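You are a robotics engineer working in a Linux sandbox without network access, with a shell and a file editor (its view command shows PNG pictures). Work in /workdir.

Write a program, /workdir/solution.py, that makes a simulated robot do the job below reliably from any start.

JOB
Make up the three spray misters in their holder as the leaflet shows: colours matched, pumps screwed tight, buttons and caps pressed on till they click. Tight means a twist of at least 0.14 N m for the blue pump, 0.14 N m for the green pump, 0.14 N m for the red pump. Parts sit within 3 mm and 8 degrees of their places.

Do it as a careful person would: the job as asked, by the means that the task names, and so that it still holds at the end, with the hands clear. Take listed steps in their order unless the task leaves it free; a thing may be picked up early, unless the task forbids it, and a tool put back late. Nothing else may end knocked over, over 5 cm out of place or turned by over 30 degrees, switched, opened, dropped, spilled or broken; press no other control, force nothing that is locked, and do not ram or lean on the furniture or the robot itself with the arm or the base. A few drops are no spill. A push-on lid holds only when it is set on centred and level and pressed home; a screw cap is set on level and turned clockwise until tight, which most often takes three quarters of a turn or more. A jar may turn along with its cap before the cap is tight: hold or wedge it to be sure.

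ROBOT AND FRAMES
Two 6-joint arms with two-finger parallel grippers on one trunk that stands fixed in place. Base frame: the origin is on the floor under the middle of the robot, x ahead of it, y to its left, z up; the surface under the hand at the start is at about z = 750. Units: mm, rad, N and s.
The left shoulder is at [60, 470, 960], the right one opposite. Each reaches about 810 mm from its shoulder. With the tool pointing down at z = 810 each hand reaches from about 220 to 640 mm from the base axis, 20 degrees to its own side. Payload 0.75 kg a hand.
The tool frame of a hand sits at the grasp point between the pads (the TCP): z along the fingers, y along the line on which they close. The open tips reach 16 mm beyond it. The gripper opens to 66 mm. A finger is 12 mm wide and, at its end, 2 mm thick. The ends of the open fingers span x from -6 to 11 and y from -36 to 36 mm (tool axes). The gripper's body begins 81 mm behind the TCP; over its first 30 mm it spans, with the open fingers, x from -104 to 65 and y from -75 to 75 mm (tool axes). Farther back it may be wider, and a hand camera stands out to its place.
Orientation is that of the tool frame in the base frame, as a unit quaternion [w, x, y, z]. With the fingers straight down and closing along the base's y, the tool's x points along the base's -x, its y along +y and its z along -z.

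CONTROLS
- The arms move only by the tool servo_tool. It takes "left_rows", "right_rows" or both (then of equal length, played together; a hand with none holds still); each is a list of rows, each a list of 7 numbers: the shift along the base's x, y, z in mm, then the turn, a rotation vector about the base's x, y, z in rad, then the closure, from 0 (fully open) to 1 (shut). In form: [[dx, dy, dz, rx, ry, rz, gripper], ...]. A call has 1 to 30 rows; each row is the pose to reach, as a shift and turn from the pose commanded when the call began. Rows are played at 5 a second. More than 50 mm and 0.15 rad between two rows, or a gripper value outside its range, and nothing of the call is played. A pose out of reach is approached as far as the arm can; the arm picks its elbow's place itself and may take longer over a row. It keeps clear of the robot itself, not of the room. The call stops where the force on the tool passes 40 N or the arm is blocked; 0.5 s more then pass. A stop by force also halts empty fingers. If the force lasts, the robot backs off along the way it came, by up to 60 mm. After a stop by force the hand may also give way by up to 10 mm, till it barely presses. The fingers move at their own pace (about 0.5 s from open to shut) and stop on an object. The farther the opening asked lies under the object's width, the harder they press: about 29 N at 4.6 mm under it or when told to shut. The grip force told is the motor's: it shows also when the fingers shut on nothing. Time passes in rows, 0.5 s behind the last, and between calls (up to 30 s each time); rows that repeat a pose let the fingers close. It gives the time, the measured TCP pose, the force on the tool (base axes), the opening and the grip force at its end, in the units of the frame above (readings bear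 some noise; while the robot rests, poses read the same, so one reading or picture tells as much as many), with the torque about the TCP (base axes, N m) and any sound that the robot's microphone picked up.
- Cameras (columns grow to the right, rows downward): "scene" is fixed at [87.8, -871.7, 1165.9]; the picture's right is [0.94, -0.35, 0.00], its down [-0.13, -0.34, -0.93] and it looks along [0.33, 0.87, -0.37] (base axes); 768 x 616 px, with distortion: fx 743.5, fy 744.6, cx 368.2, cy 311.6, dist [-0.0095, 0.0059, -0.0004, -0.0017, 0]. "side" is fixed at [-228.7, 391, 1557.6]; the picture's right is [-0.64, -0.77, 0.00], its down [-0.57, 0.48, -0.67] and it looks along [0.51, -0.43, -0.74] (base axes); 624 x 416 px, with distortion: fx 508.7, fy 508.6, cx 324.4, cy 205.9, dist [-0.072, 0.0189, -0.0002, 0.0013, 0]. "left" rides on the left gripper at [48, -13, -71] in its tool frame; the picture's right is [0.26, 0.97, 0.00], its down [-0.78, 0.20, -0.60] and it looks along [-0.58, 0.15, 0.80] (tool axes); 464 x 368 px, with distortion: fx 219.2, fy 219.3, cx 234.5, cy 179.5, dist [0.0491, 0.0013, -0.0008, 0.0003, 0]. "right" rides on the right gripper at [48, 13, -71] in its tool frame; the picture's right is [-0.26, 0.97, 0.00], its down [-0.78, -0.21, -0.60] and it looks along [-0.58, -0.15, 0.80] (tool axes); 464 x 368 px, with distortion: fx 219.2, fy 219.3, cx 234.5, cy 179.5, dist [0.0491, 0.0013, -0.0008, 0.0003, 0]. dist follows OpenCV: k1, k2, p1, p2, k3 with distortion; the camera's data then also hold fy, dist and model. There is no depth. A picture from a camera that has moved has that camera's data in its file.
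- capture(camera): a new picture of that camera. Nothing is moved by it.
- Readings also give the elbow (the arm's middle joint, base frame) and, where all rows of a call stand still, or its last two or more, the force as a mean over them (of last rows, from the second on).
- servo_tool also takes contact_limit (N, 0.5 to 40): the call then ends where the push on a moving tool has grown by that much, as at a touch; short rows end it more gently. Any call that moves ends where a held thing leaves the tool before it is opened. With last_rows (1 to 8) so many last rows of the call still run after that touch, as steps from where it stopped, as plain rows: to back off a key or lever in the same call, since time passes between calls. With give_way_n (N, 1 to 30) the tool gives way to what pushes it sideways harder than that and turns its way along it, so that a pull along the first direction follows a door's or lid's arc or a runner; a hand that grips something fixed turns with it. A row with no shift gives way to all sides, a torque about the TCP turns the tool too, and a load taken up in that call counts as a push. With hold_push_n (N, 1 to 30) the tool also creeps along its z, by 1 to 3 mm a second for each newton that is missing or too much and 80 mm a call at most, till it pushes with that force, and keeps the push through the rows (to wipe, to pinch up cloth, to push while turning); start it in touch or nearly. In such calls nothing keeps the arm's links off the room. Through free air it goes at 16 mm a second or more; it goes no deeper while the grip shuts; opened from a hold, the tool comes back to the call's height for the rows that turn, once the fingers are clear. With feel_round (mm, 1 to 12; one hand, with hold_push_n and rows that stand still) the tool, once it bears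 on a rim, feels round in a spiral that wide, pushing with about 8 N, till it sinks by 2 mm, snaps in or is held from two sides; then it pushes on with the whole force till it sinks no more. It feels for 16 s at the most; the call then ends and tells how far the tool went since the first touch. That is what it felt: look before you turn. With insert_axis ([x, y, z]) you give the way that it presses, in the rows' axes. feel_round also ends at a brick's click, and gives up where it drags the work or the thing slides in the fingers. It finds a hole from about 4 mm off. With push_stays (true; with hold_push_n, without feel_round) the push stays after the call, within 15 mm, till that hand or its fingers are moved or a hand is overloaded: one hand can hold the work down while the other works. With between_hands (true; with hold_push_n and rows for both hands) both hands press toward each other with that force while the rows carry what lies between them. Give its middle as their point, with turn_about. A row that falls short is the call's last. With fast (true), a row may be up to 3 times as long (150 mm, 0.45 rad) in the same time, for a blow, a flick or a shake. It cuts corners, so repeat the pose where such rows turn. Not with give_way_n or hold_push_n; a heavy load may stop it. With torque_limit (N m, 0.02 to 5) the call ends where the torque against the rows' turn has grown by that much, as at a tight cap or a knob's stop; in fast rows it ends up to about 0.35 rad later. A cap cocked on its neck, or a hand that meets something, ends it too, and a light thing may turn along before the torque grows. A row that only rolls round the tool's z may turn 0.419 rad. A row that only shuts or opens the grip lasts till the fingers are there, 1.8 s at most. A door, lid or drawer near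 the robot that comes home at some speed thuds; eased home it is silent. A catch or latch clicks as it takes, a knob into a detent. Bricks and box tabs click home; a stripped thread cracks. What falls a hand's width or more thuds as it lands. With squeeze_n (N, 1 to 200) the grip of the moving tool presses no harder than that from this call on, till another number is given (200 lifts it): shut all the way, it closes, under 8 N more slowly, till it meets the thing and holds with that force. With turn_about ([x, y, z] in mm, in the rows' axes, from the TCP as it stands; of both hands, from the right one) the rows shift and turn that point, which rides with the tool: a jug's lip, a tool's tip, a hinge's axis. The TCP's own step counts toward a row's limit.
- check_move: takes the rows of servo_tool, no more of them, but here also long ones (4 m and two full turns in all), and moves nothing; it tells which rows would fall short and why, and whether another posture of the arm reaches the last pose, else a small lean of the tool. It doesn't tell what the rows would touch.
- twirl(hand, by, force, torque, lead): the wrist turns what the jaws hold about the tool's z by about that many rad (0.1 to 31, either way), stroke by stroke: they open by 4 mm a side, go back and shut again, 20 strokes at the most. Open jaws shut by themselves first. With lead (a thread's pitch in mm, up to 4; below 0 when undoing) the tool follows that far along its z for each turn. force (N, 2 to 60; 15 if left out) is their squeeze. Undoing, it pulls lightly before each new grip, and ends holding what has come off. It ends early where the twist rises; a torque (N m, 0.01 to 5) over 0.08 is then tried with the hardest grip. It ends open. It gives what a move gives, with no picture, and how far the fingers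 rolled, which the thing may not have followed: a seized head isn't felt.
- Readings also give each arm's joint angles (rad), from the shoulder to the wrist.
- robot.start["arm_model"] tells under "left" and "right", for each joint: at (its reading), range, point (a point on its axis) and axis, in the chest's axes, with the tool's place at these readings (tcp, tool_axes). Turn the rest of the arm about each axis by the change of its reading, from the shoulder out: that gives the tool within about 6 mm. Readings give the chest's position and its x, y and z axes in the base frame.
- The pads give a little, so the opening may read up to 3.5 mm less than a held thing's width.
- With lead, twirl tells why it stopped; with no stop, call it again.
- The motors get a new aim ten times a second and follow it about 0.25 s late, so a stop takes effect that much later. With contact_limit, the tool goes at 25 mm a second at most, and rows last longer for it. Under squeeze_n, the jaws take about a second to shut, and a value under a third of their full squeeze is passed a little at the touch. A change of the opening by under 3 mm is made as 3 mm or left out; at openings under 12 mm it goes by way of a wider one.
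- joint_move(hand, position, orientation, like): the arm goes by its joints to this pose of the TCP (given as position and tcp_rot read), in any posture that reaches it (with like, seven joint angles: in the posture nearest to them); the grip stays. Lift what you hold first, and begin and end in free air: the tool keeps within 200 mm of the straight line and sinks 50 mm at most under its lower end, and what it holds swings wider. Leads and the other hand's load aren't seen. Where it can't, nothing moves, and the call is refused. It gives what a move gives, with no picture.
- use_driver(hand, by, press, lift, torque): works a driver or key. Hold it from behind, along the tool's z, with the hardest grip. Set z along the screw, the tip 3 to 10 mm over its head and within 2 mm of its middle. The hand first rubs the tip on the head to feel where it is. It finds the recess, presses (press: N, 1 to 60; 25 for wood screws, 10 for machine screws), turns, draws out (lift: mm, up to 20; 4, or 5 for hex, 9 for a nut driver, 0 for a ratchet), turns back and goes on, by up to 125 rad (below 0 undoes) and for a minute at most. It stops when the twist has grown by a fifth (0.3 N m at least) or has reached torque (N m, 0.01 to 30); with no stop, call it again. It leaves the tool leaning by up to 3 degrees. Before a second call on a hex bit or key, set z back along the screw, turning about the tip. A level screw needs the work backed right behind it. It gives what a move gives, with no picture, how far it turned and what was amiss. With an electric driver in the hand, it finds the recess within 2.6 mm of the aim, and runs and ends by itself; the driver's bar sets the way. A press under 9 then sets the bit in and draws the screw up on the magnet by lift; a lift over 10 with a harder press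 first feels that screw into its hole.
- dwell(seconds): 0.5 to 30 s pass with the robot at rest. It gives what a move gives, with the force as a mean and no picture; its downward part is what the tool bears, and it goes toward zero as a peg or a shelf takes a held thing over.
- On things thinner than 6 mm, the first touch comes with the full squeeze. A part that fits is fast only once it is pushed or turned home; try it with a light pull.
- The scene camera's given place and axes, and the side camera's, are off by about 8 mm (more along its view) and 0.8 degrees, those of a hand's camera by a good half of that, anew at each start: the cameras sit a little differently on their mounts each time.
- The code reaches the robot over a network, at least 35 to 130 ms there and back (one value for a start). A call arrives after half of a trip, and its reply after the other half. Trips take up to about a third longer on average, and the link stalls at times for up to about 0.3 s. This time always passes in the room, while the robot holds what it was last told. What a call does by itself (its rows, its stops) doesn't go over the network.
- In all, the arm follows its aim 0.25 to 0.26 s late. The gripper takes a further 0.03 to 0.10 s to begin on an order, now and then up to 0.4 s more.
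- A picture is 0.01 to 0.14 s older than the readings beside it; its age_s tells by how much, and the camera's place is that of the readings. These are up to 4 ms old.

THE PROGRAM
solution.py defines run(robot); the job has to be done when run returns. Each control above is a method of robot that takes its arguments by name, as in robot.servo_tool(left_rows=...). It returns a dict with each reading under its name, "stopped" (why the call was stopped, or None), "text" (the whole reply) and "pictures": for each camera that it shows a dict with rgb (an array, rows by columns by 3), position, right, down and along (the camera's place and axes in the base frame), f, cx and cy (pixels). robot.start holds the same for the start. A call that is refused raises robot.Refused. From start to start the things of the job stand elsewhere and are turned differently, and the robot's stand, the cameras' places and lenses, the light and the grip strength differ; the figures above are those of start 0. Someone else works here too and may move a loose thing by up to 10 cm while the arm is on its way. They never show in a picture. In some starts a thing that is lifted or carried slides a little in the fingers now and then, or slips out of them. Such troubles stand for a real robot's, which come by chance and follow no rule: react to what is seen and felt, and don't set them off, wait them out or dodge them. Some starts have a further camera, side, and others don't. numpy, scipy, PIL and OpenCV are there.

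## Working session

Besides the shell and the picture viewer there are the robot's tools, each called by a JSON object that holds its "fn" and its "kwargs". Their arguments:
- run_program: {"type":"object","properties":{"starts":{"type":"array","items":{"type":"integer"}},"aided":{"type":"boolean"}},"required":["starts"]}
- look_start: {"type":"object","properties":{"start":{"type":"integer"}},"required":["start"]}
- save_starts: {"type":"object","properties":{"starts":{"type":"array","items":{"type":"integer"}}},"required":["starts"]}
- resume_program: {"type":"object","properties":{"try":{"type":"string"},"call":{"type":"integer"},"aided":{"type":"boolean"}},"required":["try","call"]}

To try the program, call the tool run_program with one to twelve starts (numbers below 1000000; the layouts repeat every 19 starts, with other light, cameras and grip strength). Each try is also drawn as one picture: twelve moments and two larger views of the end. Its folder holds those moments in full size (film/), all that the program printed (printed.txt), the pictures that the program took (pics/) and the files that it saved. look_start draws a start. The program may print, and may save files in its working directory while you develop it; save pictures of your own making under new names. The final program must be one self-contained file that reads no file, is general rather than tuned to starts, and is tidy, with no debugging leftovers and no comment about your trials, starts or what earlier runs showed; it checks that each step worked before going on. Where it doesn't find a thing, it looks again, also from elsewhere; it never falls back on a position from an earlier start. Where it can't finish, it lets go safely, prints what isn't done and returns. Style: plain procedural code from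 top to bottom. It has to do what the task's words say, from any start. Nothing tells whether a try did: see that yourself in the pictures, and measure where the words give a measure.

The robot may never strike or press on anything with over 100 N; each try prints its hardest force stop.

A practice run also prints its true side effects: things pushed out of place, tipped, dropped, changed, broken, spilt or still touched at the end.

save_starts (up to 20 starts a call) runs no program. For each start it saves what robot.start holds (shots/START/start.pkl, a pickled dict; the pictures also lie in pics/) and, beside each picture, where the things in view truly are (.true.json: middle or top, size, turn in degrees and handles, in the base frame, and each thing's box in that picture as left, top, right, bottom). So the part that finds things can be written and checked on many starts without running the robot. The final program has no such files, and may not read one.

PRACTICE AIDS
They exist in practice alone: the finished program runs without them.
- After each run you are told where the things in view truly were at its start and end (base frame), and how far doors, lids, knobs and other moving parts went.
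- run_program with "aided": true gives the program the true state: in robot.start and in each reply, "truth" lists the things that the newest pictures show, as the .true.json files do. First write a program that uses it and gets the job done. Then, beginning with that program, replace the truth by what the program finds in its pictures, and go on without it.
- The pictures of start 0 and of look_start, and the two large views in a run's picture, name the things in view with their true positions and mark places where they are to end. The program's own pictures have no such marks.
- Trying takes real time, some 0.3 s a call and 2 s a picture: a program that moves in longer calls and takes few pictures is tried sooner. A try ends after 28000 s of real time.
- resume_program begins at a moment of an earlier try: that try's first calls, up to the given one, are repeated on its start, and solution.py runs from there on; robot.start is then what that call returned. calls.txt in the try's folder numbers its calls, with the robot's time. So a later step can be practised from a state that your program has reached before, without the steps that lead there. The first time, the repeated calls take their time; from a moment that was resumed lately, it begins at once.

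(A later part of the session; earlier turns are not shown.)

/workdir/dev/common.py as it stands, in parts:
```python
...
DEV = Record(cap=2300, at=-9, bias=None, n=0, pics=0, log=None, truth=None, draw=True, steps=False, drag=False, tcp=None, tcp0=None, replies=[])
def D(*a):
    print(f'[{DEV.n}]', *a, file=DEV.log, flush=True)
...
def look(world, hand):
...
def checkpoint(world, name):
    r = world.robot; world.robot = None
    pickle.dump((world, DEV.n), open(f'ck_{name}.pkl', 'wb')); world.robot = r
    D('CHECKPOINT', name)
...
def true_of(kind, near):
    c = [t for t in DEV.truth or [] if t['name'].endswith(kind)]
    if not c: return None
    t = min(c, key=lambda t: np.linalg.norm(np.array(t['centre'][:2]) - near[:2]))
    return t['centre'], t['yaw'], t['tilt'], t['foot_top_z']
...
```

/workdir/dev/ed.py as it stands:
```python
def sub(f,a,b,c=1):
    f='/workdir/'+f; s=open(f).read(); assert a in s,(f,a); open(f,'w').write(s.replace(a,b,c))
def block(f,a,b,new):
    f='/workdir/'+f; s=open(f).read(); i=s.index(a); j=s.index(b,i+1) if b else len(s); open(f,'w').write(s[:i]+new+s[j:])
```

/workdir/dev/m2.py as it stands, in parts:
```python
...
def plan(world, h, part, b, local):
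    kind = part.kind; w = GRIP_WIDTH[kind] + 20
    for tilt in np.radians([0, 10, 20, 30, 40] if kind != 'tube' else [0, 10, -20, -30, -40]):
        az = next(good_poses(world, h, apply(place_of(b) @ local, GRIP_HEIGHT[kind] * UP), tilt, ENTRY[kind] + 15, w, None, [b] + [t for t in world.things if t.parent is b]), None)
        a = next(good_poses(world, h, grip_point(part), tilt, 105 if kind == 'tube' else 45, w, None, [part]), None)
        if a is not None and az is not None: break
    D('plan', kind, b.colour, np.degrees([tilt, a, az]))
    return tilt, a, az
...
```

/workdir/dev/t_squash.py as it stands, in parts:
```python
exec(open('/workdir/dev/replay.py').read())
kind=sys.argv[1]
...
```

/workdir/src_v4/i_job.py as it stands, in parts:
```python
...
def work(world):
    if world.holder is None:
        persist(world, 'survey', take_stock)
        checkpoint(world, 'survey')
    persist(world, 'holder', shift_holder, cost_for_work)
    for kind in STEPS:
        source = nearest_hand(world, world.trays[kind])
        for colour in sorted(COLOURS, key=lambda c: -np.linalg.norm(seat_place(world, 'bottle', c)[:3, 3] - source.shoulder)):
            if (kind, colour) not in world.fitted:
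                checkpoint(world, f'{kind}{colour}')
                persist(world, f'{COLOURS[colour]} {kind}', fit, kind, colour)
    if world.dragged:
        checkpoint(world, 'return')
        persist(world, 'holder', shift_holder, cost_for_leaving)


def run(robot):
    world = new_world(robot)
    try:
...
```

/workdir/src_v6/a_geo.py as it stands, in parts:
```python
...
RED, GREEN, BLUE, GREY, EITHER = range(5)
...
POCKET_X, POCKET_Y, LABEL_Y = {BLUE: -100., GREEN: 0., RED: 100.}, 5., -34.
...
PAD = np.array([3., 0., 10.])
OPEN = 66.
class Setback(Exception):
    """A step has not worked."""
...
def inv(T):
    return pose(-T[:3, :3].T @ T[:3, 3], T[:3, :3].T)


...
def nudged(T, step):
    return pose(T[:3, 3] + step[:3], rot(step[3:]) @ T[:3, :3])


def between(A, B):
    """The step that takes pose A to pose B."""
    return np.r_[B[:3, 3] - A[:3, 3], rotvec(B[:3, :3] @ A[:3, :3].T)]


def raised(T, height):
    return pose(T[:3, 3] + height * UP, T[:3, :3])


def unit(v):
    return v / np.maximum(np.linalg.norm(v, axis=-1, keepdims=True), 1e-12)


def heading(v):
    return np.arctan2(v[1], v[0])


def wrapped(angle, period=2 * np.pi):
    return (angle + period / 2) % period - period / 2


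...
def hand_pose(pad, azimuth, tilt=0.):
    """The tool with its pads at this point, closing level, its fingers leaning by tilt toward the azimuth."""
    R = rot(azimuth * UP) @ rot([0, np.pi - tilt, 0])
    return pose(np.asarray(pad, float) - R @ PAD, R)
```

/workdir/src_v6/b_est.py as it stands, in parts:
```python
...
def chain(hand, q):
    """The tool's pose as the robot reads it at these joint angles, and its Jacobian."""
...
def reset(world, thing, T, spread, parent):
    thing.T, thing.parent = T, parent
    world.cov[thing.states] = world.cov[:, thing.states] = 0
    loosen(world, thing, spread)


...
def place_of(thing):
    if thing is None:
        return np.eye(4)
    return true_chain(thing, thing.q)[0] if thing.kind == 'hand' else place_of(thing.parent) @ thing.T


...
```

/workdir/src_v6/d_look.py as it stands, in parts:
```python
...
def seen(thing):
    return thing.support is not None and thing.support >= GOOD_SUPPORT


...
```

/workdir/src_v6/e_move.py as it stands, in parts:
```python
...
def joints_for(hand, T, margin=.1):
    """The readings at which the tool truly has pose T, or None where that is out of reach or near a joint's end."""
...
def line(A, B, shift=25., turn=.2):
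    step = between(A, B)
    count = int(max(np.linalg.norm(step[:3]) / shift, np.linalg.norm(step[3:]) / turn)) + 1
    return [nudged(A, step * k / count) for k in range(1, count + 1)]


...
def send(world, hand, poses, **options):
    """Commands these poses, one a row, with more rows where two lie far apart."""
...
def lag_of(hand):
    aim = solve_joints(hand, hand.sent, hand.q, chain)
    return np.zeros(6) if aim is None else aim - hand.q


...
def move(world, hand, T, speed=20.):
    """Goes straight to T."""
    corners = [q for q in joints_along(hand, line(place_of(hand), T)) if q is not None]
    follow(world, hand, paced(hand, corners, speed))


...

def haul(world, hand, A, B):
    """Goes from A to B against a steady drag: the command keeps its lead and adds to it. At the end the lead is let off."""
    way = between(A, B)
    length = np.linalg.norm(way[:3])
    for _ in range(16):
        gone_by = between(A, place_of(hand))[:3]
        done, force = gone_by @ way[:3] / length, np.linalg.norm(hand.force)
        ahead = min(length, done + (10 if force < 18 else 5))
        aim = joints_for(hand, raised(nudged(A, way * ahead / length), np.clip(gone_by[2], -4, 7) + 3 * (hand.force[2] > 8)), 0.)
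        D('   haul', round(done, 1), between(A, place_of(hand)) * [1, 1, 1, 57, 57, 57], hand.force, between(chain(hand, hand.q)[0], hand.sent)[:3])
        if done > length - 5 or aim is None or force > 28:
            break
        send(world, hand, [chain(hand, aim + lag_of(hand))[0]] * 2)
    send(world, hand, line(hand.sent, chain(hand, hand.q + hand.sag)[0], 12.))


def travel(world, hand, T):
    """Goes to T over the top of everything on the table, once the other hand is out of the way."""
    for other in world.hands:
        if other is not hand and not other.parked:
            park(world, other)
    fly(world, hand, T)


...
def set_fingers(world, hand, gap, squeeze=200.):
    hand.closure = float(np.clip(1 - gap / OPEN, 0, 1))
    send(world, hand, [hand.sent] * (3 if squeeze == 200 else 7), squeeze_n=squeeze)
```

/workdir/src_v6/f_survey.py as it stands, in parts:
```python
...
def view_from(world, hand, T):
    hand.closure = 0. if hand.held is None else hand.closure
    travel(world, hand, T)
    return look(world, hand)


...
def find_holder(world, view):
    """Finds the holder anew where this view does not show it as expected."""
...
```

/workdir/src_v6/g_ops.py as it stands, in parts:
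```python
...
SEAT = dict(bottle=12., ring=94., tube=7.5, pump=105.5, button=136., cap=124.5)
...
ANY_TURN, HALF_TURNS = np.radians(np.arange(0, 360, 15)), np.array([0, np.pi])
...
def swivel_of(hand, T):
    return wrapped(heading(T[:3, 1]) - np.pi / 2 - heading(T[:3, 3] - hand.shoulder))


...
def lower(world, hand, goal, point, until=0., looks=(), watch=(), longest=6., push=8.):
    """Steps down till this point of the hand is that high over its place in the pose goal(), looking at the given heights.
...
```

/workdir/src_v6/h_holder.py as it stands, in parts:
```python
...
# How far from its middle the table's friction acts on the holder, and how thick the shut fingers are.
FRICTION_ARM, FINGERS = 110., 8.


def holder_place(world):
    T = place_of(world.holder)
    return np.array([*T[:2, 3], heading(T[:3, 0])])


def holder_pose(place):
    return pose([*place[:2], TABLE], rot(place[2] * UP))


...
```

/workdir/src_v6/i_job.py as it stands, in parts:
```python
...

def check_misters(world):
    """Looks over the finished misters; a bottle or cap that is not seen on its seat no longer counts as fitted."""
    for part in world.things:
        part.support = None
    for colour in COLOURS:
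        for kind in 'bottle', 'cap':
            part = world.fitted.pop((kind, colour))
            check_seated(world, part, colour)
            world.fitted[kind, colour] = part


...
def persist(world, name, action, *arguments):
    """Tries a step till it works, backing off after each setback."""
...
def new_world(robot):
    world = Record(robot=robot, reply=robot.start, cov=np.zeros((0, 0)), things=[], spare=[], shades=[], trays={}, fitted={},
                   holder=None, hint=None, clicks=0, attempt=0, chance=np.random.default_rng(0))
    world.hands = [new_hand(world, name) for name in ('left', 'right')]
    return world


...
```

```bash
cd /workdir; cat src/c_vis.py; cat dev/common.py; cat dev/m22.py
```

```text
# ---------------------------------------------------------------- outlines
# An outline has a row for each edge point: place, tangent, way to the duller side, picture channel, weight.

def segment(a, b, out, channel, step=4., weight=1., trim=1.5):
    along = unit(b - a)
    n = max(2, round(np.linalg.norm(b - a) / step))
    return np.c_[np.linspace(a + along * trim, b - along * trim, n), np.tile([*along, *out, channel, weight], (n, 1))]


def rectangle(middle, size, sign, channel, step=4.):
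    corners = middle + np.array([(-1, -1, 0), (1, -1, 0), (1, 1, 0), (-1, 1, 0)]) * [size[0] / 2, size[1] / 2, 0]
    return [segment(a, b, sign * np.cross(unit(b - a), UP), channel, step, trim=2.5)
            for a, b in zip(corners, np.roll(corners, -1, 0))]


def arc(radius, z, angles, sign, channel, weight=1.):
    out = np.c_[np.cos(angles), np.sin(angles), 0 * angles]
    return np.c_[radius * out + z * UP, np.cross(UP, out), sign * out, np.tile([channel, weight], (len(out), 1))]


def round_about(eye, radius, count):
    """Angles round the z axis, which of them face the eye, and the two at which a drum is grazed."""
    half = np.arccos(min(1, radius / max(np.hypot(*eye[:2]), 1e-6)))
    angles = (np.arange(count) + .5) / count * 2 * np.pi - np.pi
    return heading(eye) + angles, np.abs(angles) < half, heading(eye) + np.array([-half, half] if half > .3 else [])


def drum_outline(eye, drum, channel, count=24, foot=1., top=1., sides=1., flare=0.):
    radius, z0, z1, chamfer = drum
    angles, near, grazed = round_about(eye, radius, count)
    rim = near != (eye[2] > z1)
    steep = np.cos(angles) * eye[0] + np.sin(angles) * eye[1] - radius + eye[2] - z1 > 0
    edges = [arc(radius, z1 - chamfer, angles[rim & steep], 1, channel, top), arc(radius - chamfer, z1, angles[rim & ~steep], 1, channel, top),
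             arc(radius + flare, z0, angles[near != (eye[2] < z0)], 1, channel, foot)]
    for angle in grazed if z1 - z0 > 4 else []:
        out = np.array([np.cos(angle), np.sin(angle), 0])
        edges.append(segment((radius + flare) * out + z0 * UP, radius * out + (z1 - chamfer) * UP, out, channel, 3., sides))
    return edges


def holder_outline(eye):
    top, edges = HOLDER_SIZE[2], []
    for colour, x in POCKET_X.items():
        edges += rectangle([x, POCKET_Y, top], POCKET_SIZE, -1, GREY) + rectangle([x, LABEL_Y, top + .5], LABEL_SIZE, 1, colour)
    return edges + [e for e in rectangle((top - .5) * UP, HOLDER_SIZE, -1, GREY, 6.) if (e[0, :3] - eye) @ e[0, 6:9] < 0]


def sleeve_outline(eye, colour):
    half, edges = np.array([*BOTTLE_HALF, 0]), [np.zeros((0, 11))]
    for corner in (1, 1, 0), (-1, 1, 0), (-1, -1, 0), (1, -1, 0):
        middle = (half - BOTTLE_CORNER) * corner
        for angle in round_about(eye - middle, BOTTLE_CORNER, 1)[2]:
            out = np.array([np.cos(angle), np.sin(angle), 0])
            if min((out * corner)[:2]) > 0:
                foot = middle + BOTTLE_CORNER * out
                edges.append(segment(foot + SLEEVE[0] * UP, foot + SLEEVE[1] * UP, out, colour, 6., trim=5.))
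    for out in np.vstack([np.eye(3)[:2], -np.eye(3)[:2]]):
        face, along = out * half, np.cross(UP, out) * (half - BOTTLE_CORNER)
        if (eye - face) @ out > 8:
            edges += [segment(face - along + z * UP, face + along + z * UP, way * UP, colour, 3., trim=0.)
                      for z, way in zip(SLEEVE, (-1, 1))]
    return edges


def outline(kind, colour, eye, lifted=False):
    """The edges of a thing as seen from this point of its own frame. Off its dark tray, a white part may be the duller side."""
    drums, white = DRUMS.get(kind), EITHER if lifted else GREY
    if kind == 'holder':
        edges = holder_outline(eye)
    elif kind == 'bottle':
        edges = drum_outline(eye, drums[0], GREY, foot=0, top=.3, sides=0) + (sleeve_outline(eye, colour) if colour in COLOURS else [])
    elif kind == 'ring':
        angles, near, _ = round_about(eye, BORE[kind], 24)
        edges = drum_outline(eye, drums[0], colour, 32) \
            + [arc(BORE[kind], drums[0][2], angles[near], -1, colour), arc(BORE[kind], 2.4, angles[~near], -1, colour)]
    elif kind == 'tube':
        edges = drum_outline(eye, drums[0], white, foot=0, top=0, sides=.3 * lifted) + drum_outline(eye, drums[1], white, foot=0, top=0, sides=.5) \
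            + [arc(drums[2][0], drums[2][2], round_about(eye, 0, 24)[0], 1, white if eye[2] > 300 else EITHER, .5)]
    elif kind == 'pump':
        edges = drum_outline(eye, drums[0], colour, 32) + drum_outline(eye, drums[1], colour, foot=0) \
            + drum_outline(eye, drums[2], white, 8, foot=0, top=.5, sides=1.)
    elif kind == 'cap':
        angles, near, _ = round_about(eye, drums[0][0], 24)
        edges = drum_outline(eye, drums[0], white, foot=1. if lifted else .3, sides=1. if lifted else .5, flare=.7) \
            + [arc(drums[0][0], drums[0][2], angles[near], 1, GREY, .7)]
    else:
        edges = drum_outline(eye, drums[0], white)
    if kind in ('bottle', 'tube'):
        edges.append(arc(BORE[kind], drums[-1][2], round_about(eye, 0, 24)[0], -1, GREY))
    edges = np.vstack(edges)
    return edges[edges[:, 10] > 0]


def solids(kind):
    """What a thing hides, as (radius or half sizes, foot, top)."""
    if kind == 'holder':
        return [((HOLDER_SIZE[0] / 2, HOLDER_SIZE[1] / 2), 0., HOLDER_SIZE[2])]
    if kind == 'rack':
        return [((85., 12.), 0., 95.)]
    if kind == 'bottle':
        return [(BOTTLE_HALF, 0., 86.), (12., 86., 120.)]
    return [(radius - chamfer / 2, foot, top - chamfer / 2) for radius, foot, top, chamfer in DRUMS[kind]]


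def hidden(solid, eye, points, grow):
    size, z0, z1 = solid
    ray = points - eye
    ray[np.abs(ray) < 1e-9] = 1e-9
    slabs = [(2, z0, z1)] + ([] if np.isscalar(size) else [(k, -size[k], size[k]) for k in (0, 1)])
    spans = [np.sort([(low - grow - eye[k]) / ray[:, k], (high + grow - eye[k]) / ray[:, k]], 0) for k, low, high in slabs]
    if np.isscalar(size):
        a, b = ray[:, 0] ** 2 + ray[:, 1] ** 2, ray[:, :2] @ eye[:2]
        root = np.sqrt(np.maximum(b * b - a * (eye[:2] @ eye[:2] - (size + grow) ** 2), 0))
        spans.append([(-b - root) / a, (-b + root) / a])
    enter, leave = np.max(spans, 0)[0], np.min(spans, 0)[1]
    return (enter < leave) & (leave > 0) & (enter < 1)


# ---------------------------------------------------------------- pictures

# A bright side spills over its edge by so many pixels.
GLARE = .14


def pixels(lens, points):
    depth = np.maximum(points[..., 2], 1.)
    x, y = np.clip(points[..., 0] / depth, -2, 2), np.clip(points[..., 1] / depth, -2, 2)
    k1, k2, p1, p2, k3 = map(float, lens['dist'])
    r2 = x * x + y * y
    scale = 1 + r2 * (k1 + r2 * (k2 + r2 * k3))
    return np.stack([lens['f'] * (x * scale + 2 * p1 * x * y + p2 * (r2 + 2 * x * x)) + lens['cx'],
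                     lens['fy'] * (y * scale + p1 * (r2 + 2 * y * y) + 2 * p2 * x * y) + lens['cy']], -1)


def sample(image, at):
    at = at.astype(np.float32)
    return cv2.remap(image, at[..., 0], at[..., 1], cv2.INTER_LINEAR, borderMode=cv2.BORDER_REPLICATE)


def channels(rgb):
    """Redness, greenness, blueness and brightness, with the brightest surfaces taken as white."""
    image = rgb.astype(np.float32)
    spots = cv2.blur(image, (5, 5))[::4, ::4].reshape(-1, 3)
    image *= 200 / np.maximum(np.median(spots[spots.min(1) >= np.percentile(spots.min(1), 90)], 0), 1)
    grey = image.mean(2, keepdims=True)
    return cv2.GaussianBlur(np.concatenate([1.5 * (image - grey), grey], 2), (0, 0), .7)


def blind_spots(hand):
    """The picture's border and what the fingers cover."""
    mask = np.ones(hand.lens['rgb'].shape[:2], np.uint8)
    mask[1:-1, 1:-1] = 0
    face = np.vstack([np.linspace(TIP_A + EDGE_A * 60, TIP_A, 8), np.linspace(TIP_B, TIP_B + EDGE_B * 90, 10)]) + [0, hand.gap / 2, 0]
    for side in -1, 1:
        at = pixels(hand.lens, apply(inv(hand.mount), face * [1, side, 1]))
        far = at[0] + unit(at[0] - at[1]) * 400
        cv2.fillPoly(mask, [np.vstack([at, [at[-1, 0], 900], [far[0], 900], far]).round().astype(np.int32)], 1)
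    return cv2.dilate(mask, np.ones((7, 7), np.uint8)).astype(np.float32)


def take_picture(world, hand):
    rgb = listen(world, world.robot.capture(camera=hand.name))['pictures'][hand.name]['rgb']
    return Record(hand=hand, rgb=rgb, image=channels(rgb), blind=blind_spots(hand))


def camera_of(hand):
    return place_of(hand) @ hand.mount


def in_picture(lens, seen, edges):
    """Where the edges fall, their normals there, and how many pixels they move per mm in the camera's axes."""
    points = apply(seen, edges[:, :3])
    at = pixels(lens, points)
    slope = np.stack([pixels(lens, points + step) - at for step in .01 * np.eye(3)], -1) / .01
    normal = unit(np.einsum('nij,nj->ni', slope, edges[:, 3:6] @ seen[:3, :3].T))[:, ::-1] * [1, -1]
    gain = np.einsum('ni,nij->nj', normal, slope)
    sign = np.sign(np.einsum('nj,nj->n', gain, edges[:, 6:9] @ seen[:3, :3].T))[:, None]
    return at, normal * sign, gain * sign


def find_edges(image, at, normal, channel, reach):
    """How far along its normal each edge is found, and how clearly."""
    steps = np.arange(-reach - 1.5, reach + 1.51, .5)
    rows = np.arange(len(at))
    line = at[:, None] + normal[:, None] * steps[:, None]
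    across = (normal[:, ::-1] * [1, -1])[:, None]
    profile = sum(sample(image, line + across * k)[rows, :, np.minimum(channel, GREY).astype(int)] for k in (-1, 0, 1)) / 3
    fall = (profile[:, :-4] - profile[:, 4:]) / 2
    fall = np.where(channel[:, None] == EITHER, np.abs(fall), fall)
    peak = (fall[:, 1:-1] >= fall[:, :-2]) & (fall[:, 1:-1] > fall[:, 2:])
    score = peak * np.sqrt(np.maximum(fall[:, 1:-1], 0)) * np.exp(-.5 * (steps[3:-3] / reach) ** 2)
    best = score.argmax(1) + 1
    a, b, c = fall[rows, best - 1], fall[rows, best], fall[rows, best + 1]
    found = (score.max(1) > 0) & (b > 2)
    return found * (steps[2:-2][best] + .25 * (a - c) / np.minimum(a - 2 * b + c, -1e-6) - GLARE * (channel != EITHER)), found * b * b / (b * b + 25)


def fit_mount(hand, pictures):
    """Finds where the camera sits on the hand, from the open fingers against the brightest of these pictures."""
    grey = np.percentile([rgb.mean(2) for rgb in pictures], 85, axis=0).astype(np.float32)
    image = cv2.merge([cv2.GaussianBlur(grey, (0, 0), .8)] * 4)
    edges = []
    for side in -1, 1:
        a, b = (TIP_A + [0, OPEN / 2, 0]) * [1, side, 1], (TIP_B + [0, OPEN / 2, 0]) * [1, side, 1]
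        edges += [segment(a, a + 40 * EDGE_A * [1, side, 1], [0, -side, 0], GREY, 2.5, trim=2.), segment(a, b, -UP, GREY, 2.5, trim=2.5),
                  segment(b, b + 62 * EDGE_B * [1, side, 1], [0, side, 0], GREY, 3., trim=3.)]
    edges = np.vstack(edges)
    normal = in_picture(hand.lens, inv(hand.mount), edges)[1]
    shifts = np.mgrid[-9:9.1:.75, -9:9.1:.75, -16:16.1:1.].reshape(3, -1).T
    at = pixels(hand.lens, apply(inv(hand.mount), edges[:, :3]) - shifts[:, None])
    soft = cv2.GaussianBlur(np.log(np.clip(grey, 30, 160)), (0, 0), 2)
    mount = hand.mount @ pose(shifts[(sample(soft, at - normal) - sample(soft, at + normal)).sum(1).argmax()])
    prior = np.diag(1 / np.r_[[4.] * 3, [.005] * 3] ** 2)
    for reach in 5, 4, 3, 2, 2, 2:
        at, normal, gain = in_picture(hand.lens, inv(mount), edges)
        miss, clear = find_edges(image, at, normal, edges[:, 9], reach)
        gain = gain @ mount[:3, :3].T
        J = -np.c_[gain, np.cross(edges[:, :3] - mount[:3, 3], gain)]
        weight = clear * (at[:, 1] < len(grey) - 5) / (1 + (5 * miss / reach) ** 2) / .5 ** 2
        mount = nudged(mount, np.linalg.solve(J.T * weight @ J + prior, J.T * weight @ miss + prior @ between(mount, hand.mount)))
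    hand.mount = mount


# ---- dev harness
import pickle, sys, time, os, traceback
np.set_printoptions(precision=1, suppress=True, linewidth=220)
DEV = Record(cap=2300, at=-9, bias=None, n=0, pics=0, log=None, truth=None, draw=True, steps=False, drag=False, tcp=None, tcp0=None, replies=[])
def D(*a):
    print(f'[{DEV.n}]', *a, file=DEV.log, flush=True)
class Proxy:
    def __init__(s, r): s.r = r; s.start = r.start; s.Refused = r.Refused
    def __getattr__(s, k):
        def f(**kw):
            DEV.n += 1
            if DEV.n > DEV.cap: raise RuntimeError('too many calls')
            o = getattr(s.r, k)(**kw)
            DEV.replies.append((DEV.n, k, {a: b for a, b in o.items() if a != 'pictures'}))
            if o.get('stopped'): D('STOPPED', k, o['stopped'], '|', ' '.join(l for l in o['text'].split('\n') if ': [' not in l and 'finger_gap' not in l and 'gripper_force' not in l))
            elif 'reach' in o['text'] or 'short' in o['text']: D('TEXT', k, extra(o))
            elif 'sound' in o['text'] or 'heard' in o['text']: D('SOUND', [l for l in o['text'].split('\n') if 'sound' in l or 'heard' in l])
            if k == 'capture' and 'truth' in o:
                new = o['truth']['things'] if isinstance(o['truth'], dict) else o['truth']
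                tcp = [np.array(o[h + '_position']) for h in ('left', 'right') if h + '_position' in o] or DEV.tcp
                for a, b in zip(DEV.truth or [], new):
                    A, B = np.array(a['centre']), np.array(b['centre'])
                    free = min(np.linalg.norm(B - p) for p in tcp) > 75 or min(np.linalg.norm(A - p) for p in DEV.tcp0) > 75
                    if a['name'] == b['name'] and (np.linalg.norm(A - B) > 12 and free and not DEV.drag or abs(a['tilt'] - b['tilt']) > 12): D('TRUTH', a['name'], A, a['tilt'], '->', B, b['tilt'])
                DEV.truth, DEV.tcp0 = new, tcp
            if 'left_position' in o: DEV.tcp = [np.array(o[h + '_position']) for h in ('left', 'right')]
            return o
        return f
def nm(t): return t.kind[:3] + ('' if t.colour is None else 'RGB'[t.colour])
_look = look
def look(world, hand):
    v = _look(world, hand)
    near = sorted(world.things, key=lambda t: np.linalg.norm(grip_point(t) - place_of(hand)[:3, 3]) if t.kind in DRUMS else 90)
    D('look', hand.name[0], place_of(hand)[:3, 3], ' '.join(f'{nm(t)}:{t.support:.2f}' for t in near[:7] if t.support is not None),
      '' if hand.held is None else f'gap {hand.gap} held p={apply(hand.held.T, GRIP_HEIGHT[hand.held.kind] * UP)} ax={np.degrees(hand.held.T[:2, 2])}')
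    if hand.held is not None and hand.held.kind != 'bottle' and DEV.truth:
        part = hand.held; T = place_of(hand); ax = np.array([np.cross(T[:3, 1], UP), T[:3, 1], UP]); P = place_of(part)
        bs = [t for t in known(world, 'bottle') if np.linalg.norm(place_of(t)[:2, 3] - P[:2, 3]) < 15]
        a, b = true_of(part.kind, P[:3, 3]), true_of('bottle', P[:3, 3])
        if bs and a and b and np.linalg.norm(np.array(a[0][:2]) - b[0][:2]) < 20:
            mid = dict(ring=4.6, tube=57.5, pump=18.5, button=7.4, cap=14.8)[part.kind]
            DEV.bias, DEV.at = ax @ (apply(P, mid * UP) - apply(place_of(bs[0]), 60 * UP) - np.array(a[0]) + b[0]), DEV.n
            D('   bias', nm(part), DEV.bias, a[2], b[2])
    if DEV.draw: cv2.imwrite(f'o{DEV.n:04d}.jpg', overlay(world, v), [1, 80])
    return v
def checkpoint(world, name):
    r = world.robot; world.robot = None
    pickle.dump((world, DEV.n), open(f'ck_{name}.pkl', 'wb')); world.robot = r
    D('CHECKPOINT', name)
def restore(robot, path):
    world, DEV.n = pickle.load(open(path, 'rb')); world.robot = Proxy(robot)
    for h in world.hands:
        if not hasattr(h, 'span'): h.span, h.rub, h.range[2, 0] = 602.7, 0., .4
    return world
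def fresh(robot): return _new_world(Proxy(robot))
def true_of(kind, near):
    c = [t for t in DEV.truth or [] if t['name'].endswith(kind)]
    if not c: return None
    t = min(c, key=lambda t: np.linalg.norm(np.array(t['centre'][:2]) - near[:2]))
    return t['centre'], t['yaw'], t['tilt'], t['foot_top_z']
_run = run; _new_world = new_world
def run(robot):
    global new_world
    DEV.log = open('log.txt', 'w'); t = time.time()
    new_world = lambda r: restore(robot, RESUME) if RESUME else _new_world(Proxy(robot))
    try: (main if 'main' in globals() else _run)(robot)
    except Exception: D(traceback.format_exc()); print(traceback.format_exc()[-600:])
    pickle.dump(DEV.replies, open('replies.pkl', 'wb')); pickle.dump(DEV.moves, open('moves.pkl', 'wb'))
    print('calls', DEV.n, 'real', round(time.time() - t))
RESUME = None
def overlay(w,v,s=2,things=None):
    im=cv2.resize((255*(v.rgb[:,:,::-1]/255)**.7).astype('uint8'),None,fx=s,fy=s,interpolation=cv2.INTER_CUBIC)
    for c in cv2.findContours((v.blind>0).astype('uint8'),cv2.RETR_LIST,cv2.CHAIN_APPROX_SIMPLE)[0]: cv2.polylines(im,[c*s],True,(200,100,0),1)
    for t in things or w.things:
        if t.kind=='rack':continue
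        T=place_of(t);E,sh=visible_edges(w,v,t.kind,t.colour,T,t)
        if len(E)==0:continue
        u,n,g=in_picture(v.hand.lens,inv(camera_of(v.hand))@T,E);off,cl=find_edges(v.image,u,n,E[:,9],2)
        for a,o,ww in zip(u,off,cl): cv2.circle(im,tuple(np.round((a+.5)*s-.5).astype(int).tolist()),1,(0,255,255) if ww>.25 and abs(o)<.9 else (255,0,255),-1)
        if t.support is not None: cv2.putText(im,f'{t.support:.2f}',tuple((u.max(0)*s).astype(int).tolist()),0,.4,(0,255,0),1)
    return im
def trace(world, hand, miss, drop, went, behind):
    out = unit((place_of(hand)[:3, 3] - hand.shoulder) * [1, 1, 0])
    D('   step', np.array([miss @ out, miss @ np.cross(UP, out), miss[2]]), f'drop {drop:.1f} went {went:.1f} behind {behind:.1f} F', hand.force)
def gate(world, hand, goal, parent):
    part = hand.held; T = place_of(hand); ax = np.array([np.cross(T[:3, 1], UP), T[:3, 1], UP])
    miss = ax @ (apply(goal(), part.T[:3, 3]) - place_of(part)[:3, 3])
    a, b = true_of(part.kind, place_of(part)[:3, 3]), true_of('bottle', place_of(parent)[:3, 3])
    if a is None or b is None or parent.kind != 'bottle' or np.linalg.norm(np.array(a[0][:2]) - b[0][:2]) > 20 or DEV.at < DEV.n - 6: return f'miss {miss}'
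    return f'miss {miss} bias {DEV.bias}'
def extra(o): return ' '.join(l for l in o['text'].split('\n') if ': [' not in l and 'finger_gap' not in l and 'gripper_force' not in l)
_fit_mount = fit_mount; _survey = survey
_take = take_picture
def survey(world, hand, *kinds):
    global take_picture
    rec = []
    def take_picture(w, h):
        v = _take(w, h); rec.append(({k: x for k, x in w.reply.items()}, v.rgb)); return v
    try: _survey(world, hand, *kinds)
    finally: take_picture = _take
    pickle.dump((world.robot.start, rec), open(f'survey_{hand.name}.pkl', 'wb'))
    D('FOUND', ' '.join(f'{nm(t)}{place_of(t)[:2, 3].round().astype(int).tolist()}{t.hits}/{t.misses}'.replace(' ', '') for t in world.things))

_drag = pull
def pull(*a):
    DEV.drag = True
    try: return _drag(*a)
    finally: DEV.drag = False


_send = send
DEV.moves = []
def send(world, hand, poses, **options):
    q0 = hand.q.copy(); c0 = hand.q + lag_of(hand)
    try: return _send(world, hand, poses, **options)
    finally:
        DEV.moves.append((DEV.n, hand.name, sys._getframe(1).f_code.co_name, len(poses), q0, c0, hand.q.copy(), hand.q + lag_of(hand), hand.force.copy(), hand.sag.copy(), hand.held and hand.held.kind))
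        if len(DEV.moves) % 50 == 0: pickle.dump(DEV.moves, open('moves.pkl', 'wb'))
METHOD = 'fast'
def main(robot):
    world = restore(robot, '/workdir/runs/022_start49/ck_button2.pkl'); DEV.draw = False
    after_call(world, robot.start)
    hand = world.hands[1]; rng = np.random.default_rng(SEED)
    part = loose_part(world, 'button', 2)
    hand, azimuth, tilt = plan_grip(world, part, 2, (0,))
    out = []
    view_from(world, hand, raised(grip_pose(part, azimuth, tilt), 45))
    hand.closure = 1 - 33.6 / 66
    for k in range(130):
        off = rng.uniform(-1, 1, 3) * [1.5, 1., 1.]
        goal = lambda: nudged(grip_pose(part, azimuth, tilt), np.r_[off, 0, 0, 0])
        try:
            lower(world, hand, goal, PAD, looks=[26] if k == 0 else [], longest=8.)
            if METHOD == 'soft': set_fingers(world, hand, 0, 7.)
            set_fingers(world, hand, 0)
            out.append(hand.gap)
            if 'thud' in world.reply['text'] or hand.gap < 9: raise Setback('lost')
        except Setback as s:
            print('EVENT', k, off, s); break
        hand.closure = 1 - 33.6 / 66
        send(world, hand, [hand.sent] * 2 + [raised(hand.sent, 11)])
        loosen(world, part, [1, 1, 0, 0, 0, 0]); look(world, hand)
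    print(len(out), np.array(out))
SEED = 2
```

```bash
cd /workdir; ls runs | tail -15; for s in 70 60 75 66; do echo == $s; grep -E "HOOKED|HOLDER|CHECKPOINT cap" runs/030_start$s/log.txt | cut -c1-170; tail -2 runs/030_start$s/log.txt | cut -c1-150; done; cat dev/ed.py; cat dev/stats.py
```

```text
027_start49
028_start49
029_start49
030_start57
030_start58
030_start59
030_start60
030_start61
030_start63
030_start64
030_start66
030_start68
030_start70
030_start72
030_start75
== 70
[36] HOOKED [ 479.5   92.8 -106.6] to [ 431.1   81.2 -107.2] ([474.0, 96.0, 767.0], -105.0, 0, [750.0, 784.0])
[51] HOLDER [ 430.8   86.4 -107.7] 0.9968652037617555 ([425.0, 90.0, 767.0], -107.0, 0, [750.0, 784.0])
[64] HOOKED [ 431.    86.3 -107.6] to [ 382.    75.6 -108.3] ([425.0, 90.0, 767.0], -107.0, 0, [750.0, 784.0])
[80] HOLDER [ 383.2   82.1 -109.9] 0.9968553459119497 ([378.0, 85.0, 767.0], -109.0, 0, [750.0, 784.0])
[94] HOOKED [ 383.2   82.1 -109.9] to [ 333.4   86.3 -110.2] ([378.0, 85.0, 767.0], -109.0, 0, [750.0, 784.0])
[108] HOLDER [ 328.3   84.4 -111.8] 0.9800664451827242 ([323.0, 86.0, 767.0], -111.0, 0, [750.0, 784.0])
[123] HOOKED [ 328.4   84.5 -111.7] to [ 303.1   42.6 -108.2] ([323.0, 86.0, 767.0], -111.0, 0, [750.0, 784.0])
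[140] HOLDER [ 298.5   38.7 -111.4] 0.9892857142857143 ([293.0, 39.0, 767.0], -110.0, 0, [750.0, 784.0])
[154] HOOKED [ 298.3   38.6 -111.3] to [ 296.8   -8.8 -106.8] ([293.0, 39.0, 767.0], -110.0, 0, [750.0, 784.0])
[167] HOLDER [ 295.1  -11.  -109. ] 0.9292929292929293 ([292.0, -9.0, 767.0], -108.0, 0, [750.0, 784.0])
[181] HOOKED [ 295.4  -10.6 -109.1] to [ 298.  -28. -106.] ([292.0, -9.0, 767.0], -108.0, 0, [750.0, 784.0])
[191] HOLDER [ 300.5  -24.6 -107.1] 0.928395061728395 ([298.0, -22.0, 767.0], -106.0, 0, [750.0, 784.0])
[205] HOOKED [ 301.2  -23.8 -106.9] to [ 297.3  -43.5 -109. ] ([298.0, -22.0, 767.0], -106.0, 0, [750.0, 784.0])
[217] HOLDER [ 301.6  -41.9 -109.1] 0.9097222222222222 ([299.0, -41.0, 767.0], -108.0, 0, [750.0, 784.0])
[231] HOOKED [ 301.4  -42.5 -109.5] to [ 304.5  -59.  -106.1] ([299.0, -41.0, 767.0], -108.0, 0, [750.0, 784.0])
[241] HOLDER [ 306.8  -54.  -107.2] 0.9215189873417722 ([305.0, -51.0, 767.0], -106.0, 0, [750.0, 784.0])
[1333] CHECKPOINT cap2
[1384] CHECKPOINT cap1
[1436] CHECKPOINT cap0
[1497] SEATED botB 0.7 0.2 ([337.0, 44.0, 822.0], -107.0, 0, [762.0, 882.0])
[1497] SEATED cap 0.4 0.6 ([337.0, 44.0, 902.0], -111.0, 0, [887.0, 917.0])
== 60
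[36] HOOKED [ 491.8 -109.3   34.3] to [ 455.2 -142.3   37.4] ([486.0, -103.0, 767.0], 35.0, 0, [750.0, 784.0])
[49] HOLDER [ 454.4 -141.3   37.2] 0.9949622166246851 ([449.0, -135.0, 767.0], 38.0, 0, [750.0, 784.0])
[62] HOOKED [ 454.6 -141.3   37.2] to [ 447.3 -156.3   40.6] ([449.0, -135.0, 767.0], 38.0, 0, [750.0, 784.0])
[72] HOLDER [ 450.9 -153.6   40.3] 0.9949622166246851 ([446.0, -147.0, 767.0], 41.0, 0, [750.0, 784.0])
[86] HOOKED [ 450.7 -153.6   40.3] to [ 415.6 -159.    51.5] ([446.0, -147.0, 767.0], 41.0, 0, [750.0, 784.0])
[100] HOLDER [ 407.2 -151.1   50. ] 0.9855072463768116 ([402.0, -144.0, 767.0], 51.0, 0, [750.0, 784.0])
[114] HOOKED [ 407.3 -151.1   49.9] to [ 382.1 -138.9   62.9] ([402.0, -144.0, 767.0], 51.0, 0, [750.0, 784.0])
[128] HOLDER [ 382.8 -135.3   60.9] 1.0 ([377.0, -127.0, 767.0], 61.0, 0, [750.0, 784.0])
[142] HOOKED [ 382.7 -134.9   60.6] to [ 355.9 -128.    73.8] ([377.0, -127.0, 767.0], 61.0, 0, [750.0, 784.0])
[156] HOLDER [ 353.  -123.3   72.4] 1.0 ([348.0, -115.0, 767.0], 73.0, 0, [750.0, 784.0])
[170] HOOKED [ 353.3 -122.8   72.4] to [ 374.1 -147.3   84.2] ([348.0, -115.0, 767.0], 73.0, 0, [750.0, 784.0])
[185] HOLDER [ 378.8 -141.8   82.5] 0.972027972027972 ([374.0, -133.0, 767.0], 83.0, 0, [750.0, 784.0])
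[197] HOOKED [ 378.6 -141.6   82.4] to [ 368.8 -133.5   87.2] ([374.0, -133.0, 767.0], 83.0, 0, [750.0, 784.0])
[211] HOLDER [ 366.8 -136.6   86.9] 1.0 ([362.0, -128.0, 767.0], 87.0, 0, [750.0, 784.0])
[1394] CHECKPOINT cap0
[1442] CHECKPOINT cap1
[1491] CHECKPOINT cap2
[1550] SEATED botB 0.3 1.0 ([352.0, -227.0, 822.0], -93.0, 0, [762.0, 882.0])
[1550] SEATED cap 0.2 0.1 ([357.0, -127.0, 902.0], -58.0, 0, [887.0, 917.0])
== 75
[34] HOOKED [ 367.1    3.7 -127.3] to [ 331.8  -10.6 -117.1] ([360.0, 7.0, 767.0], -127.0, 0, [750.0, 784.0])
[49] HOLDER [ 330.6   -5.5 -120.8] 1.0 ([324.0, 0.0, 767.0], -120.0, 0, [750.0, 784.0])
[63] HOOKED [ 330.7   -5.4 -120.7] to [ 308.4   12.3 -108. ] ([324.0, 0.0, 767.0], -120.0, 0, [750.0, 784.0])
[75] HOLDER [ 304.8   11.1 -108.7] 0.9392857142857143 ([297.0, 16.0, 767.0], -108.0, 0, [750.0, 784.0])
[88] HOOKED [ 304.8   11.  -108.6] to [290.5  45.3 -98.5] ([297.0, 16.0, 767.0], -108.0, 0, [750.0, 784.0])
[100] HOLDER [285.8  33.9 -99.6] 0.9029535864978903 ([277.0, 37.0, 767.0], -99.0, 0, [750.0, 784.0])
[115] HOOKED [285.3  33.7 -99.9] to [313.2  23.2 -87.1] ([277.0, 37.0, 767.0], -99.0, 0, [750.0, 784.0])
[131] HOLDER [310.2  27.3 -90.6] 0.934156378600823 ([302.0, 32.0, 767.0], -90.0, 0, [750.0, 784.0])
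[145] HOOKED [310.2  27.1 -90.5] to [338.5   8.9 -79.3] ([302.0, 32.0, 767.0], -90.0, 0, [750.0, 784.0])
[161] HOLDER [340.9  19.1 -80.2] 0.9682539682539683 ([332.0, 25.0, 767.0], -79.0, 0, [750.0, 784.0])
[175] HOOKED [340.9  18.9 -80.2] to [350.9  24.1 -75. ] ([332.0, 25.0, 767.0], -79.0, 0, [750.0, 784.0])
[185] HOLDER [352.3  23.7 -75.4] 0.9828326180257511 ([344.0, 29.0, 767.0], -75.0, 0, [750.0, 784.0])
[200] HOOKED [352.4  23.8 -75.2] to [328.5   8.1 -62.5] ([344.0, 29.0, 767.0], -75.0, 0, [750.0, 784.0])
[213] HOLDER [326.6  10.7 -64.7] 0.9746835443037974 ([319.0, 16.0, 767.0], -64.0, 0, [750.0, 784.0])
[227] HOOKED [326.6  10.8 -64.8] to [314.1 -19.1 -52.7] ([319.0, 16.0, 767.0], -64.0, 0, [750.0, 784.0])
[244] HOLDER [308.6 -13.1 -56.9] 0.9670886075949368 ([302.0, -8.0, 767.0], -56.0, 0, [750.0, 784.0])
[1292] CHECKPOINT cap2
[1345] CHECKPOINT cap1
[1392] CHECKPOINT cap0
[1449] SEATED botB 0.3 0.3 ([251.0, 78.0, 822.0], -57.0, 0, [762.0, 882.0])
[1449] SEATED cap 0.2 -0.3 ([306.0, -6.0, 902.0], -62.0, 0, [887.0, 917.0])
== 66
[36] HOOKED [ 345.2   -4.4 -130.7] to [ 335.6   25.8 -118.9] ([343.0, -5.0, 767.0], -131.0, 0, [750.0, 784.0])
[48] HOLDER [ 331.2   21.8 -119.9] 0.9965156794425087 ([326.0, 20.0, 767.0], -120.0, 0, [750.0, 784.0])
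[62] HOOKED [ 331.1   21.7 -119.9] to [ 299.5   15.1 -107.9] ([326.0, 20.0, 767.0], -120.0, 0, [750.0, 784.0])
[76] HOLDER [ 297.    22.9 -108.8] 1.0 ([293.0, 24.0, 767.0], -109.0, 0, [750.0, 784.0])
[90] HOOKED [ 297.1   22.9 -108.7] to [271.7  35.7 -96.1] ([293.0, 24.0, 767.0], -109.0, 0, [750.0, 784.0])
[102] HOLDER [268.4  32.4 -97.3] 0.8663967611336032 ([264.0, 33.0, 767.0], -98.0, 0, [750.0, 784.0])
[116] HOOKED [268.3  32.6 -97.4] to [248.9  -7.4 -89.8] ([264.0, 33.0, 767.0], -98.0, 0, [750.0, 784.0])
[131] HOLDER [246.9  -5.3 -93.2] 0.88671875 ([243.0, -5.0, 767.0], -94.0, 0, [750.0, 784.0])
[1126] CHECKPOINT cap2
[1175] CHECKPOINT cap1
[1288] CHECKPOINT cap0
[1349] SEATED botB 1.0 0.9 ([254.0, 94.0, 822.0], -95.0, 0, [762.0, 882.0])
[1349] SEATED cap 0.7 0.3 ([254.0, 94.0, 902.0], -54.0, 0, [887.0, 917.0])
def sub(f,a,b,c=1):
    f='/workdir/'+f; s=open(f).read(); assert a in s,(f,a); open(f,'w').write(s.replace(a,b,c))
def block(f,a,b,new):
    f='/workdir/'+f; s=open(f).read(); i=s.index(a); j=s.index(b,i+1) if b else len(s); open(f,'w').write(s[:i]+new+s[j:])
import re,sys,glob,collections,numpy as np
runs=sorted(f for a in sys.argv[1:] for f in glob.glob(f'/workdir/runs/{a}_start*/log.txt'))
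tries=collections.defaultdict(list); gates=collections.defaultdict(list); jerk=collections.defaultdict(list)
num=lambda s:[float(x) for x in re.findall(r'-?\d+\.?\d*',s)]
for f in runs:
    cur=None; s=f.split('start')[1].split('/')[0]
    for l in open(f):
        w=l.split()
        if len(w)<2: continue
        if w[1]=='plan':
            cur=dict(kind=w[2][:3],tilt=num(l.split('[')[-1])[-1],n=0,s=s,at=w[0],g=[],hand=w[4]); tries[cur['kind']].append(cur); placing=False
        elif cur and w[1]=='gap': placing=True
        elif cur and w[1]=='LOWERED': cur['n']+=1
        elif cur and w[1]=='SEATED': cur['seat']=(w[3],w[4]); cur=None
        elif cur and w[1]=='GATE':
            m=num(l.split('miss')[1]); cur['g'].append(m)
        elif cur and w[1]=='step' and placing:
            d,wn=num(l.split('drop')[1])[:2]
            if d<3.1 and num(l.split('F')[1])[2]<6: jerk[cur['tilt']].append(wn-d)
for k,v in tries.items():
    print(k,len(v),'first-try',sum(t['n']==1 for t in v),'others',[(t['s'],t['at'],t['tilt'],t['n']) for t in v if t['n']!=1])
    g=np.array([t['g'][0][:2] for t in v if t['g']]); b=np.array([t['g'][0][3:6] for t in v if t['g'] and len(t['g'][0])>=6])
    print('    gate miss rms',np.sqrt((g**2).mean(0)).round(2),'max',np.abs(g).max(0), 'bias',b.mean(0).round(2) if len(b) else '',b.std(0).round(2) if len(b) else '')
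for t,j in sorted(jerk.items()): j=np.array(j); print('tilt',t,len(j),'jerk sd',j.std().round(2),'>2.5:',(np.abs(j)>2.5).mean().round(3))
```

```bash
cd /workdir; cat > /tmp/p.py <<'EOF'
import sys; sys.path.insert(0,'/workdir/dev')
from ed import *
block('src/e_move.py','def haul(','def travel(','''def haul(world, hand, poses):
    """Goes through these poses against a steady drag: the command keeps its lead and adds to it. At the end the lead is let off."""
    weights, count = np.array([1, 1, 0, 0, 0, FRICTION_ARM]), 0
    while len(poses) > 1 and count < 16 and np.linalg.norm(hand.force) < 28:
        way, gone_by = between(*poses[:2]), between(poses[0], place_of(hand))
        length = np.linalg.norm(way * weights)
        done = (gone_by * weights) @ unit(way * weights)
        D('   haul', round(done, 1), round(length), gone_by * [1, 1, 1, 57, 57, 57], hand.force, np.array(world.reply[hand.name + '_ft_torque']) * 10, between(chain(hand, hand.q)[0], hand.sent)[:3], hand.gap)
        if done > length - 5:
            poses, count = poses[1:], 0
            continue
        share = min(1, (done + (10 if np.linalg.norm(hand.force) < 18 else 5)) / length)
        aim = joints_for(hand, raised(nudged(poses[0], way * share), np.clip(gone_by[2], -4, 7) + 3 * (hand.force[2] > 8)), 0.)
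        if aim is None:
            break
        send(world, hand, [chain(hand, aim + lag_of(hand))[0]] * 2)
        count += 1
    send(world, hand, line(hand.sent, chain(hand, hand.q + hand.sag)[0], 12.))


''')
sub('src/h_holder.py','    haul(world, hand, A, B)\n','    world.trail.append(holder_place(world))\n    haul(world, hand, [A, B])\n')
open('/workdir/src/h_holder.py','a').write('''

def astray(place, home):
    """How far one place of the holder is from another, and how much it is turned from it."""
    return np.hypot(*(place - home)[:2]), abs(wrapped((place - home)[2]))


def plan_return(world):
    """The hand, and its grip on the middle bottle in the holder's frame, that lead the holder farthest back along its trail; and the poses on the way."""
    here = holder_place(world)
    nearest = np.argmin([np.hypot(*np.multiply(astray(here, place), [1, FRICTION_ARM])) for place in world.trail])
    places = [here] + world.trail[:max(nearest, 1)][::-1]
    plans = []
    for hand in world.hands:
        for turn in HALF_TURNS:
            grip = hand_pose([POCKET_X[GREEN], POCKET_Y, SEAT['bottle'] + BODY_GRIP], turn)
            corners = [holder_pose(place) @ grip for place in places]
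            poses = corners[:1] + [T for A, B in zip(corners, corners[1:]) for T in line(A, B, 30., .2)]
            poses = list(takewhile(lambda T: all(joints_for(hand, raised(T, height), .15) is not None for height in (0, 80)), poses))
            if len(poses) > 1:
                plans.append((len(poses) - max(abs(swivel_of(hand, T)) for T in poses) / 4, hand, grip, poses))
    if not plans:
        raise Setback('no hand can lead it back')
    return max(plans, key=lambda plan: plan[0])[1:]


def lead_back(world):
    """Takes the middle mister by its body, leads the holder back by it and looks where the holder has got to."""
    holder, (hand, grip, poses) = world.holder, plan_return(world)

    def goal():
        return place_of(holder) @ grip

    view = view_from(world, hand, raised(goal(), 95))
    if not seen(holder):
        return find_holder(world, view)
    if lower(world, hand, goal, PAD, looks=[80, 45, 15], watch=[holder], longest=12.) > 4:
        raise Setback('something is in the way of the hand')
    for squeeze in 7., 200.:
        set_fingers(world, hand, 0, squeeze)
    D('BODY', hand.name, hand.gap, len(poses), true_of('holder', np.zeros(3)))
    look(world, hand)
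    haul(world, hand, [place_of(hand)] + poses[1:])
    T = place_of(hand) @ inv(grip)
    reset(world, holder, holder_pose([*T[:2, 3], heading(T[:3, 0])]), [5., 5., 0, 0, 0, .08], None)
    look(world, hand)
    set_fingers(world, hand, OPEN)
    look(world, hand)
    move(world, hand, raised(place_of(hand), 95), 12.)
    find_holder(world, look(world, hand))
    D('HOLDER', holder_place(world) * [1, 1, 57.3], holder.support, true_of('holder', np.zeros(3)))


def return_holder(world):
    """Brings a holder that was dragged back to where it stood."""
    for _ in range(4):
        if not world.trail or np.all(np.less(astray(holder_place(world), world.trail[0]), NEAR_HOME)):
            return
        lead_back(world)
    raise Setback('it does not go back to its place')
''')
sub('src/h_holder.py','''FRICTION_ARM, FINGERS = 110., 8.
''','''FRICTION_ARM, FINGERS = 110., 8.
# The height at which a bottle's body is gripped, and the shift and turn within which the holder counts as in its place.
BODY_GRIP, NEAR_HOME = 72., (35., .35)
''')
sub('src/a_geo.py','import re\n','import re\nfrom itertools import takewhile\n')
sub('src/i_job.py','holder=None, hint=None,','trail=[], holder=None, hint=None,')
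sub('src/i_job.py','    check_misters(world)\n\n\ndef run','    checkpoint(world, \'return\')\n    persist(world, \'holder\', return_holder)\n    check_misters(world)\n\n\ndef run')
sub('dev/common.py','''    for h in world.hands:
        if not hasattr(h, 'span')''','''    if not hasattr(world, 'trail'):
        world.trail = [np.array([float(x) for x in l.split('[')[2].split(']')[0].split()]) / [1, 1, 57.3] for l in open(os.path.dirname(path) + '/log.txt') if 'HOOKED' in l]
    for h in world.hands:
        if not hasattr(h, 'span')''')
sub('dev/common.py','''_send = send
''','''_back = lead_back
def lead_back(*a):
    DEV.drag = True
    try: return _back(*a)
    finally: DEV.drag = False
_send = send
''')
EOF
python /tmp/p.py; echo "RESUME='/workdir/runs/030_start70/ck_cap0.pkl'" > dev/full.py; ./build.sh full; sed -n 1434,1438p runs/030_start70/calls.txt
```

```text
1434 1678.4 s servo_tool
1435 1680.2 s servo_tool
1436 1680.2 s capture
1437 1682.9 s servo_tool
1438 1683.0 s capture
```

{"fn": "resume_program", "kwargs": {"try": "030_start70", "call": 1436, "aided": true}}

```text
start 70: the program ran to its end; ended at 2177 s after 517 calls; force stops 0; side effects: none; picture: runs/031_start70/film.png
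truly, at the start (base frame, mm): bottle holder middle [474.0, 96.0, 767.0], turned -105.0 degrees; blue bottle middle [533.0, 335.0, 814.0], turned -82.0 degrees; blue neck ring middle [434.0, 412.0, 758.0], turned -90.0 degrees; dip tube middle [525.0, -174.0, 818.0], turned -88.0 degrees; green bottle middle [534.0, 487.0, 814.0], turned -96.0 degrees; green neck ring middle [433.0, 342.0, 758.0], turned -90.0 degrees; dip tube middle [527.0, -234.0, 818.0], turned -88.0 degrees; red bottle middle [534.0, 411.0, 814.0], turned -87.0 degrees; red neck ring middle [434.0, 482.0, 758.0], turned -90.0 degrees; dip tube middle [529.0, -294.0, 818.0], turned -88.0 degrees; blue pump middle [469.0, -166.0, 772.0], turned -88.0 degrees; spray button middle [421.0, -168.0, 761.0], turned -88.0 degrees; dust cap middle [378.0, -191.0, 769.0], turned -88.0 degrees; green pump middle [474.0, -306.0, 772.0], turned -88.0 degrees; spray button middle [423.0, -228.0, 761.0], turned -88.0 degrees; dust cap middle [380.0, -251.0, 769.0], turned -88.0 degrees
truly, at the end (base frame, mm): bottle holder middle [471.0, 91.0, 767.0], turned -105.0 degrees; blue bottle middle [501.0, 185.0, 822.0], turned -105.0 degrees; blue neck ring middle [501.0, 184.0, 860.0], turned -135.0 degrees; dip tube middle [501.0, 185.0, 827.0], turned -79.0 degrees; green bottle middle [479.0, 94.0, 827.0], turned -105.0 degrees; green neck ring middle [481.0, 99.0, 865.0], turned -134.0 degrees; dip tube middle [479.0, 95.0, 832.0], turned -49.0 degrees; red bottle middle [448.0, -6.0, 822.0], turned -105.0 degrees; red neck ring middle [448.0, -6.0, 860.0], turned -158.0 degrees; dip tube middle [448.0, -6.0, 827.0], turned -54.0 degrees; blue pump middle [501.0, 185.0, 886.0], turned -38.0 degrees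; spray button middle [501.0, 185.0, 905.0], turned -68.0 degrees; dust cap middle [501.0, 185.0, 902.0], turned -109.0 degrees; green pump middle [482.0, 101.0, 891.0], turned -42.0 degrees; spray button middle [483.0, 103.0, 909.0], turned -64.0 degrees; dust cap middle [483.0, 102.0, 906.0], turned -63.0 degrees
red cap: it does not go onto its seat
it is not to be seen on its seat
Not done: green bottle
calls 1953 real 686
```

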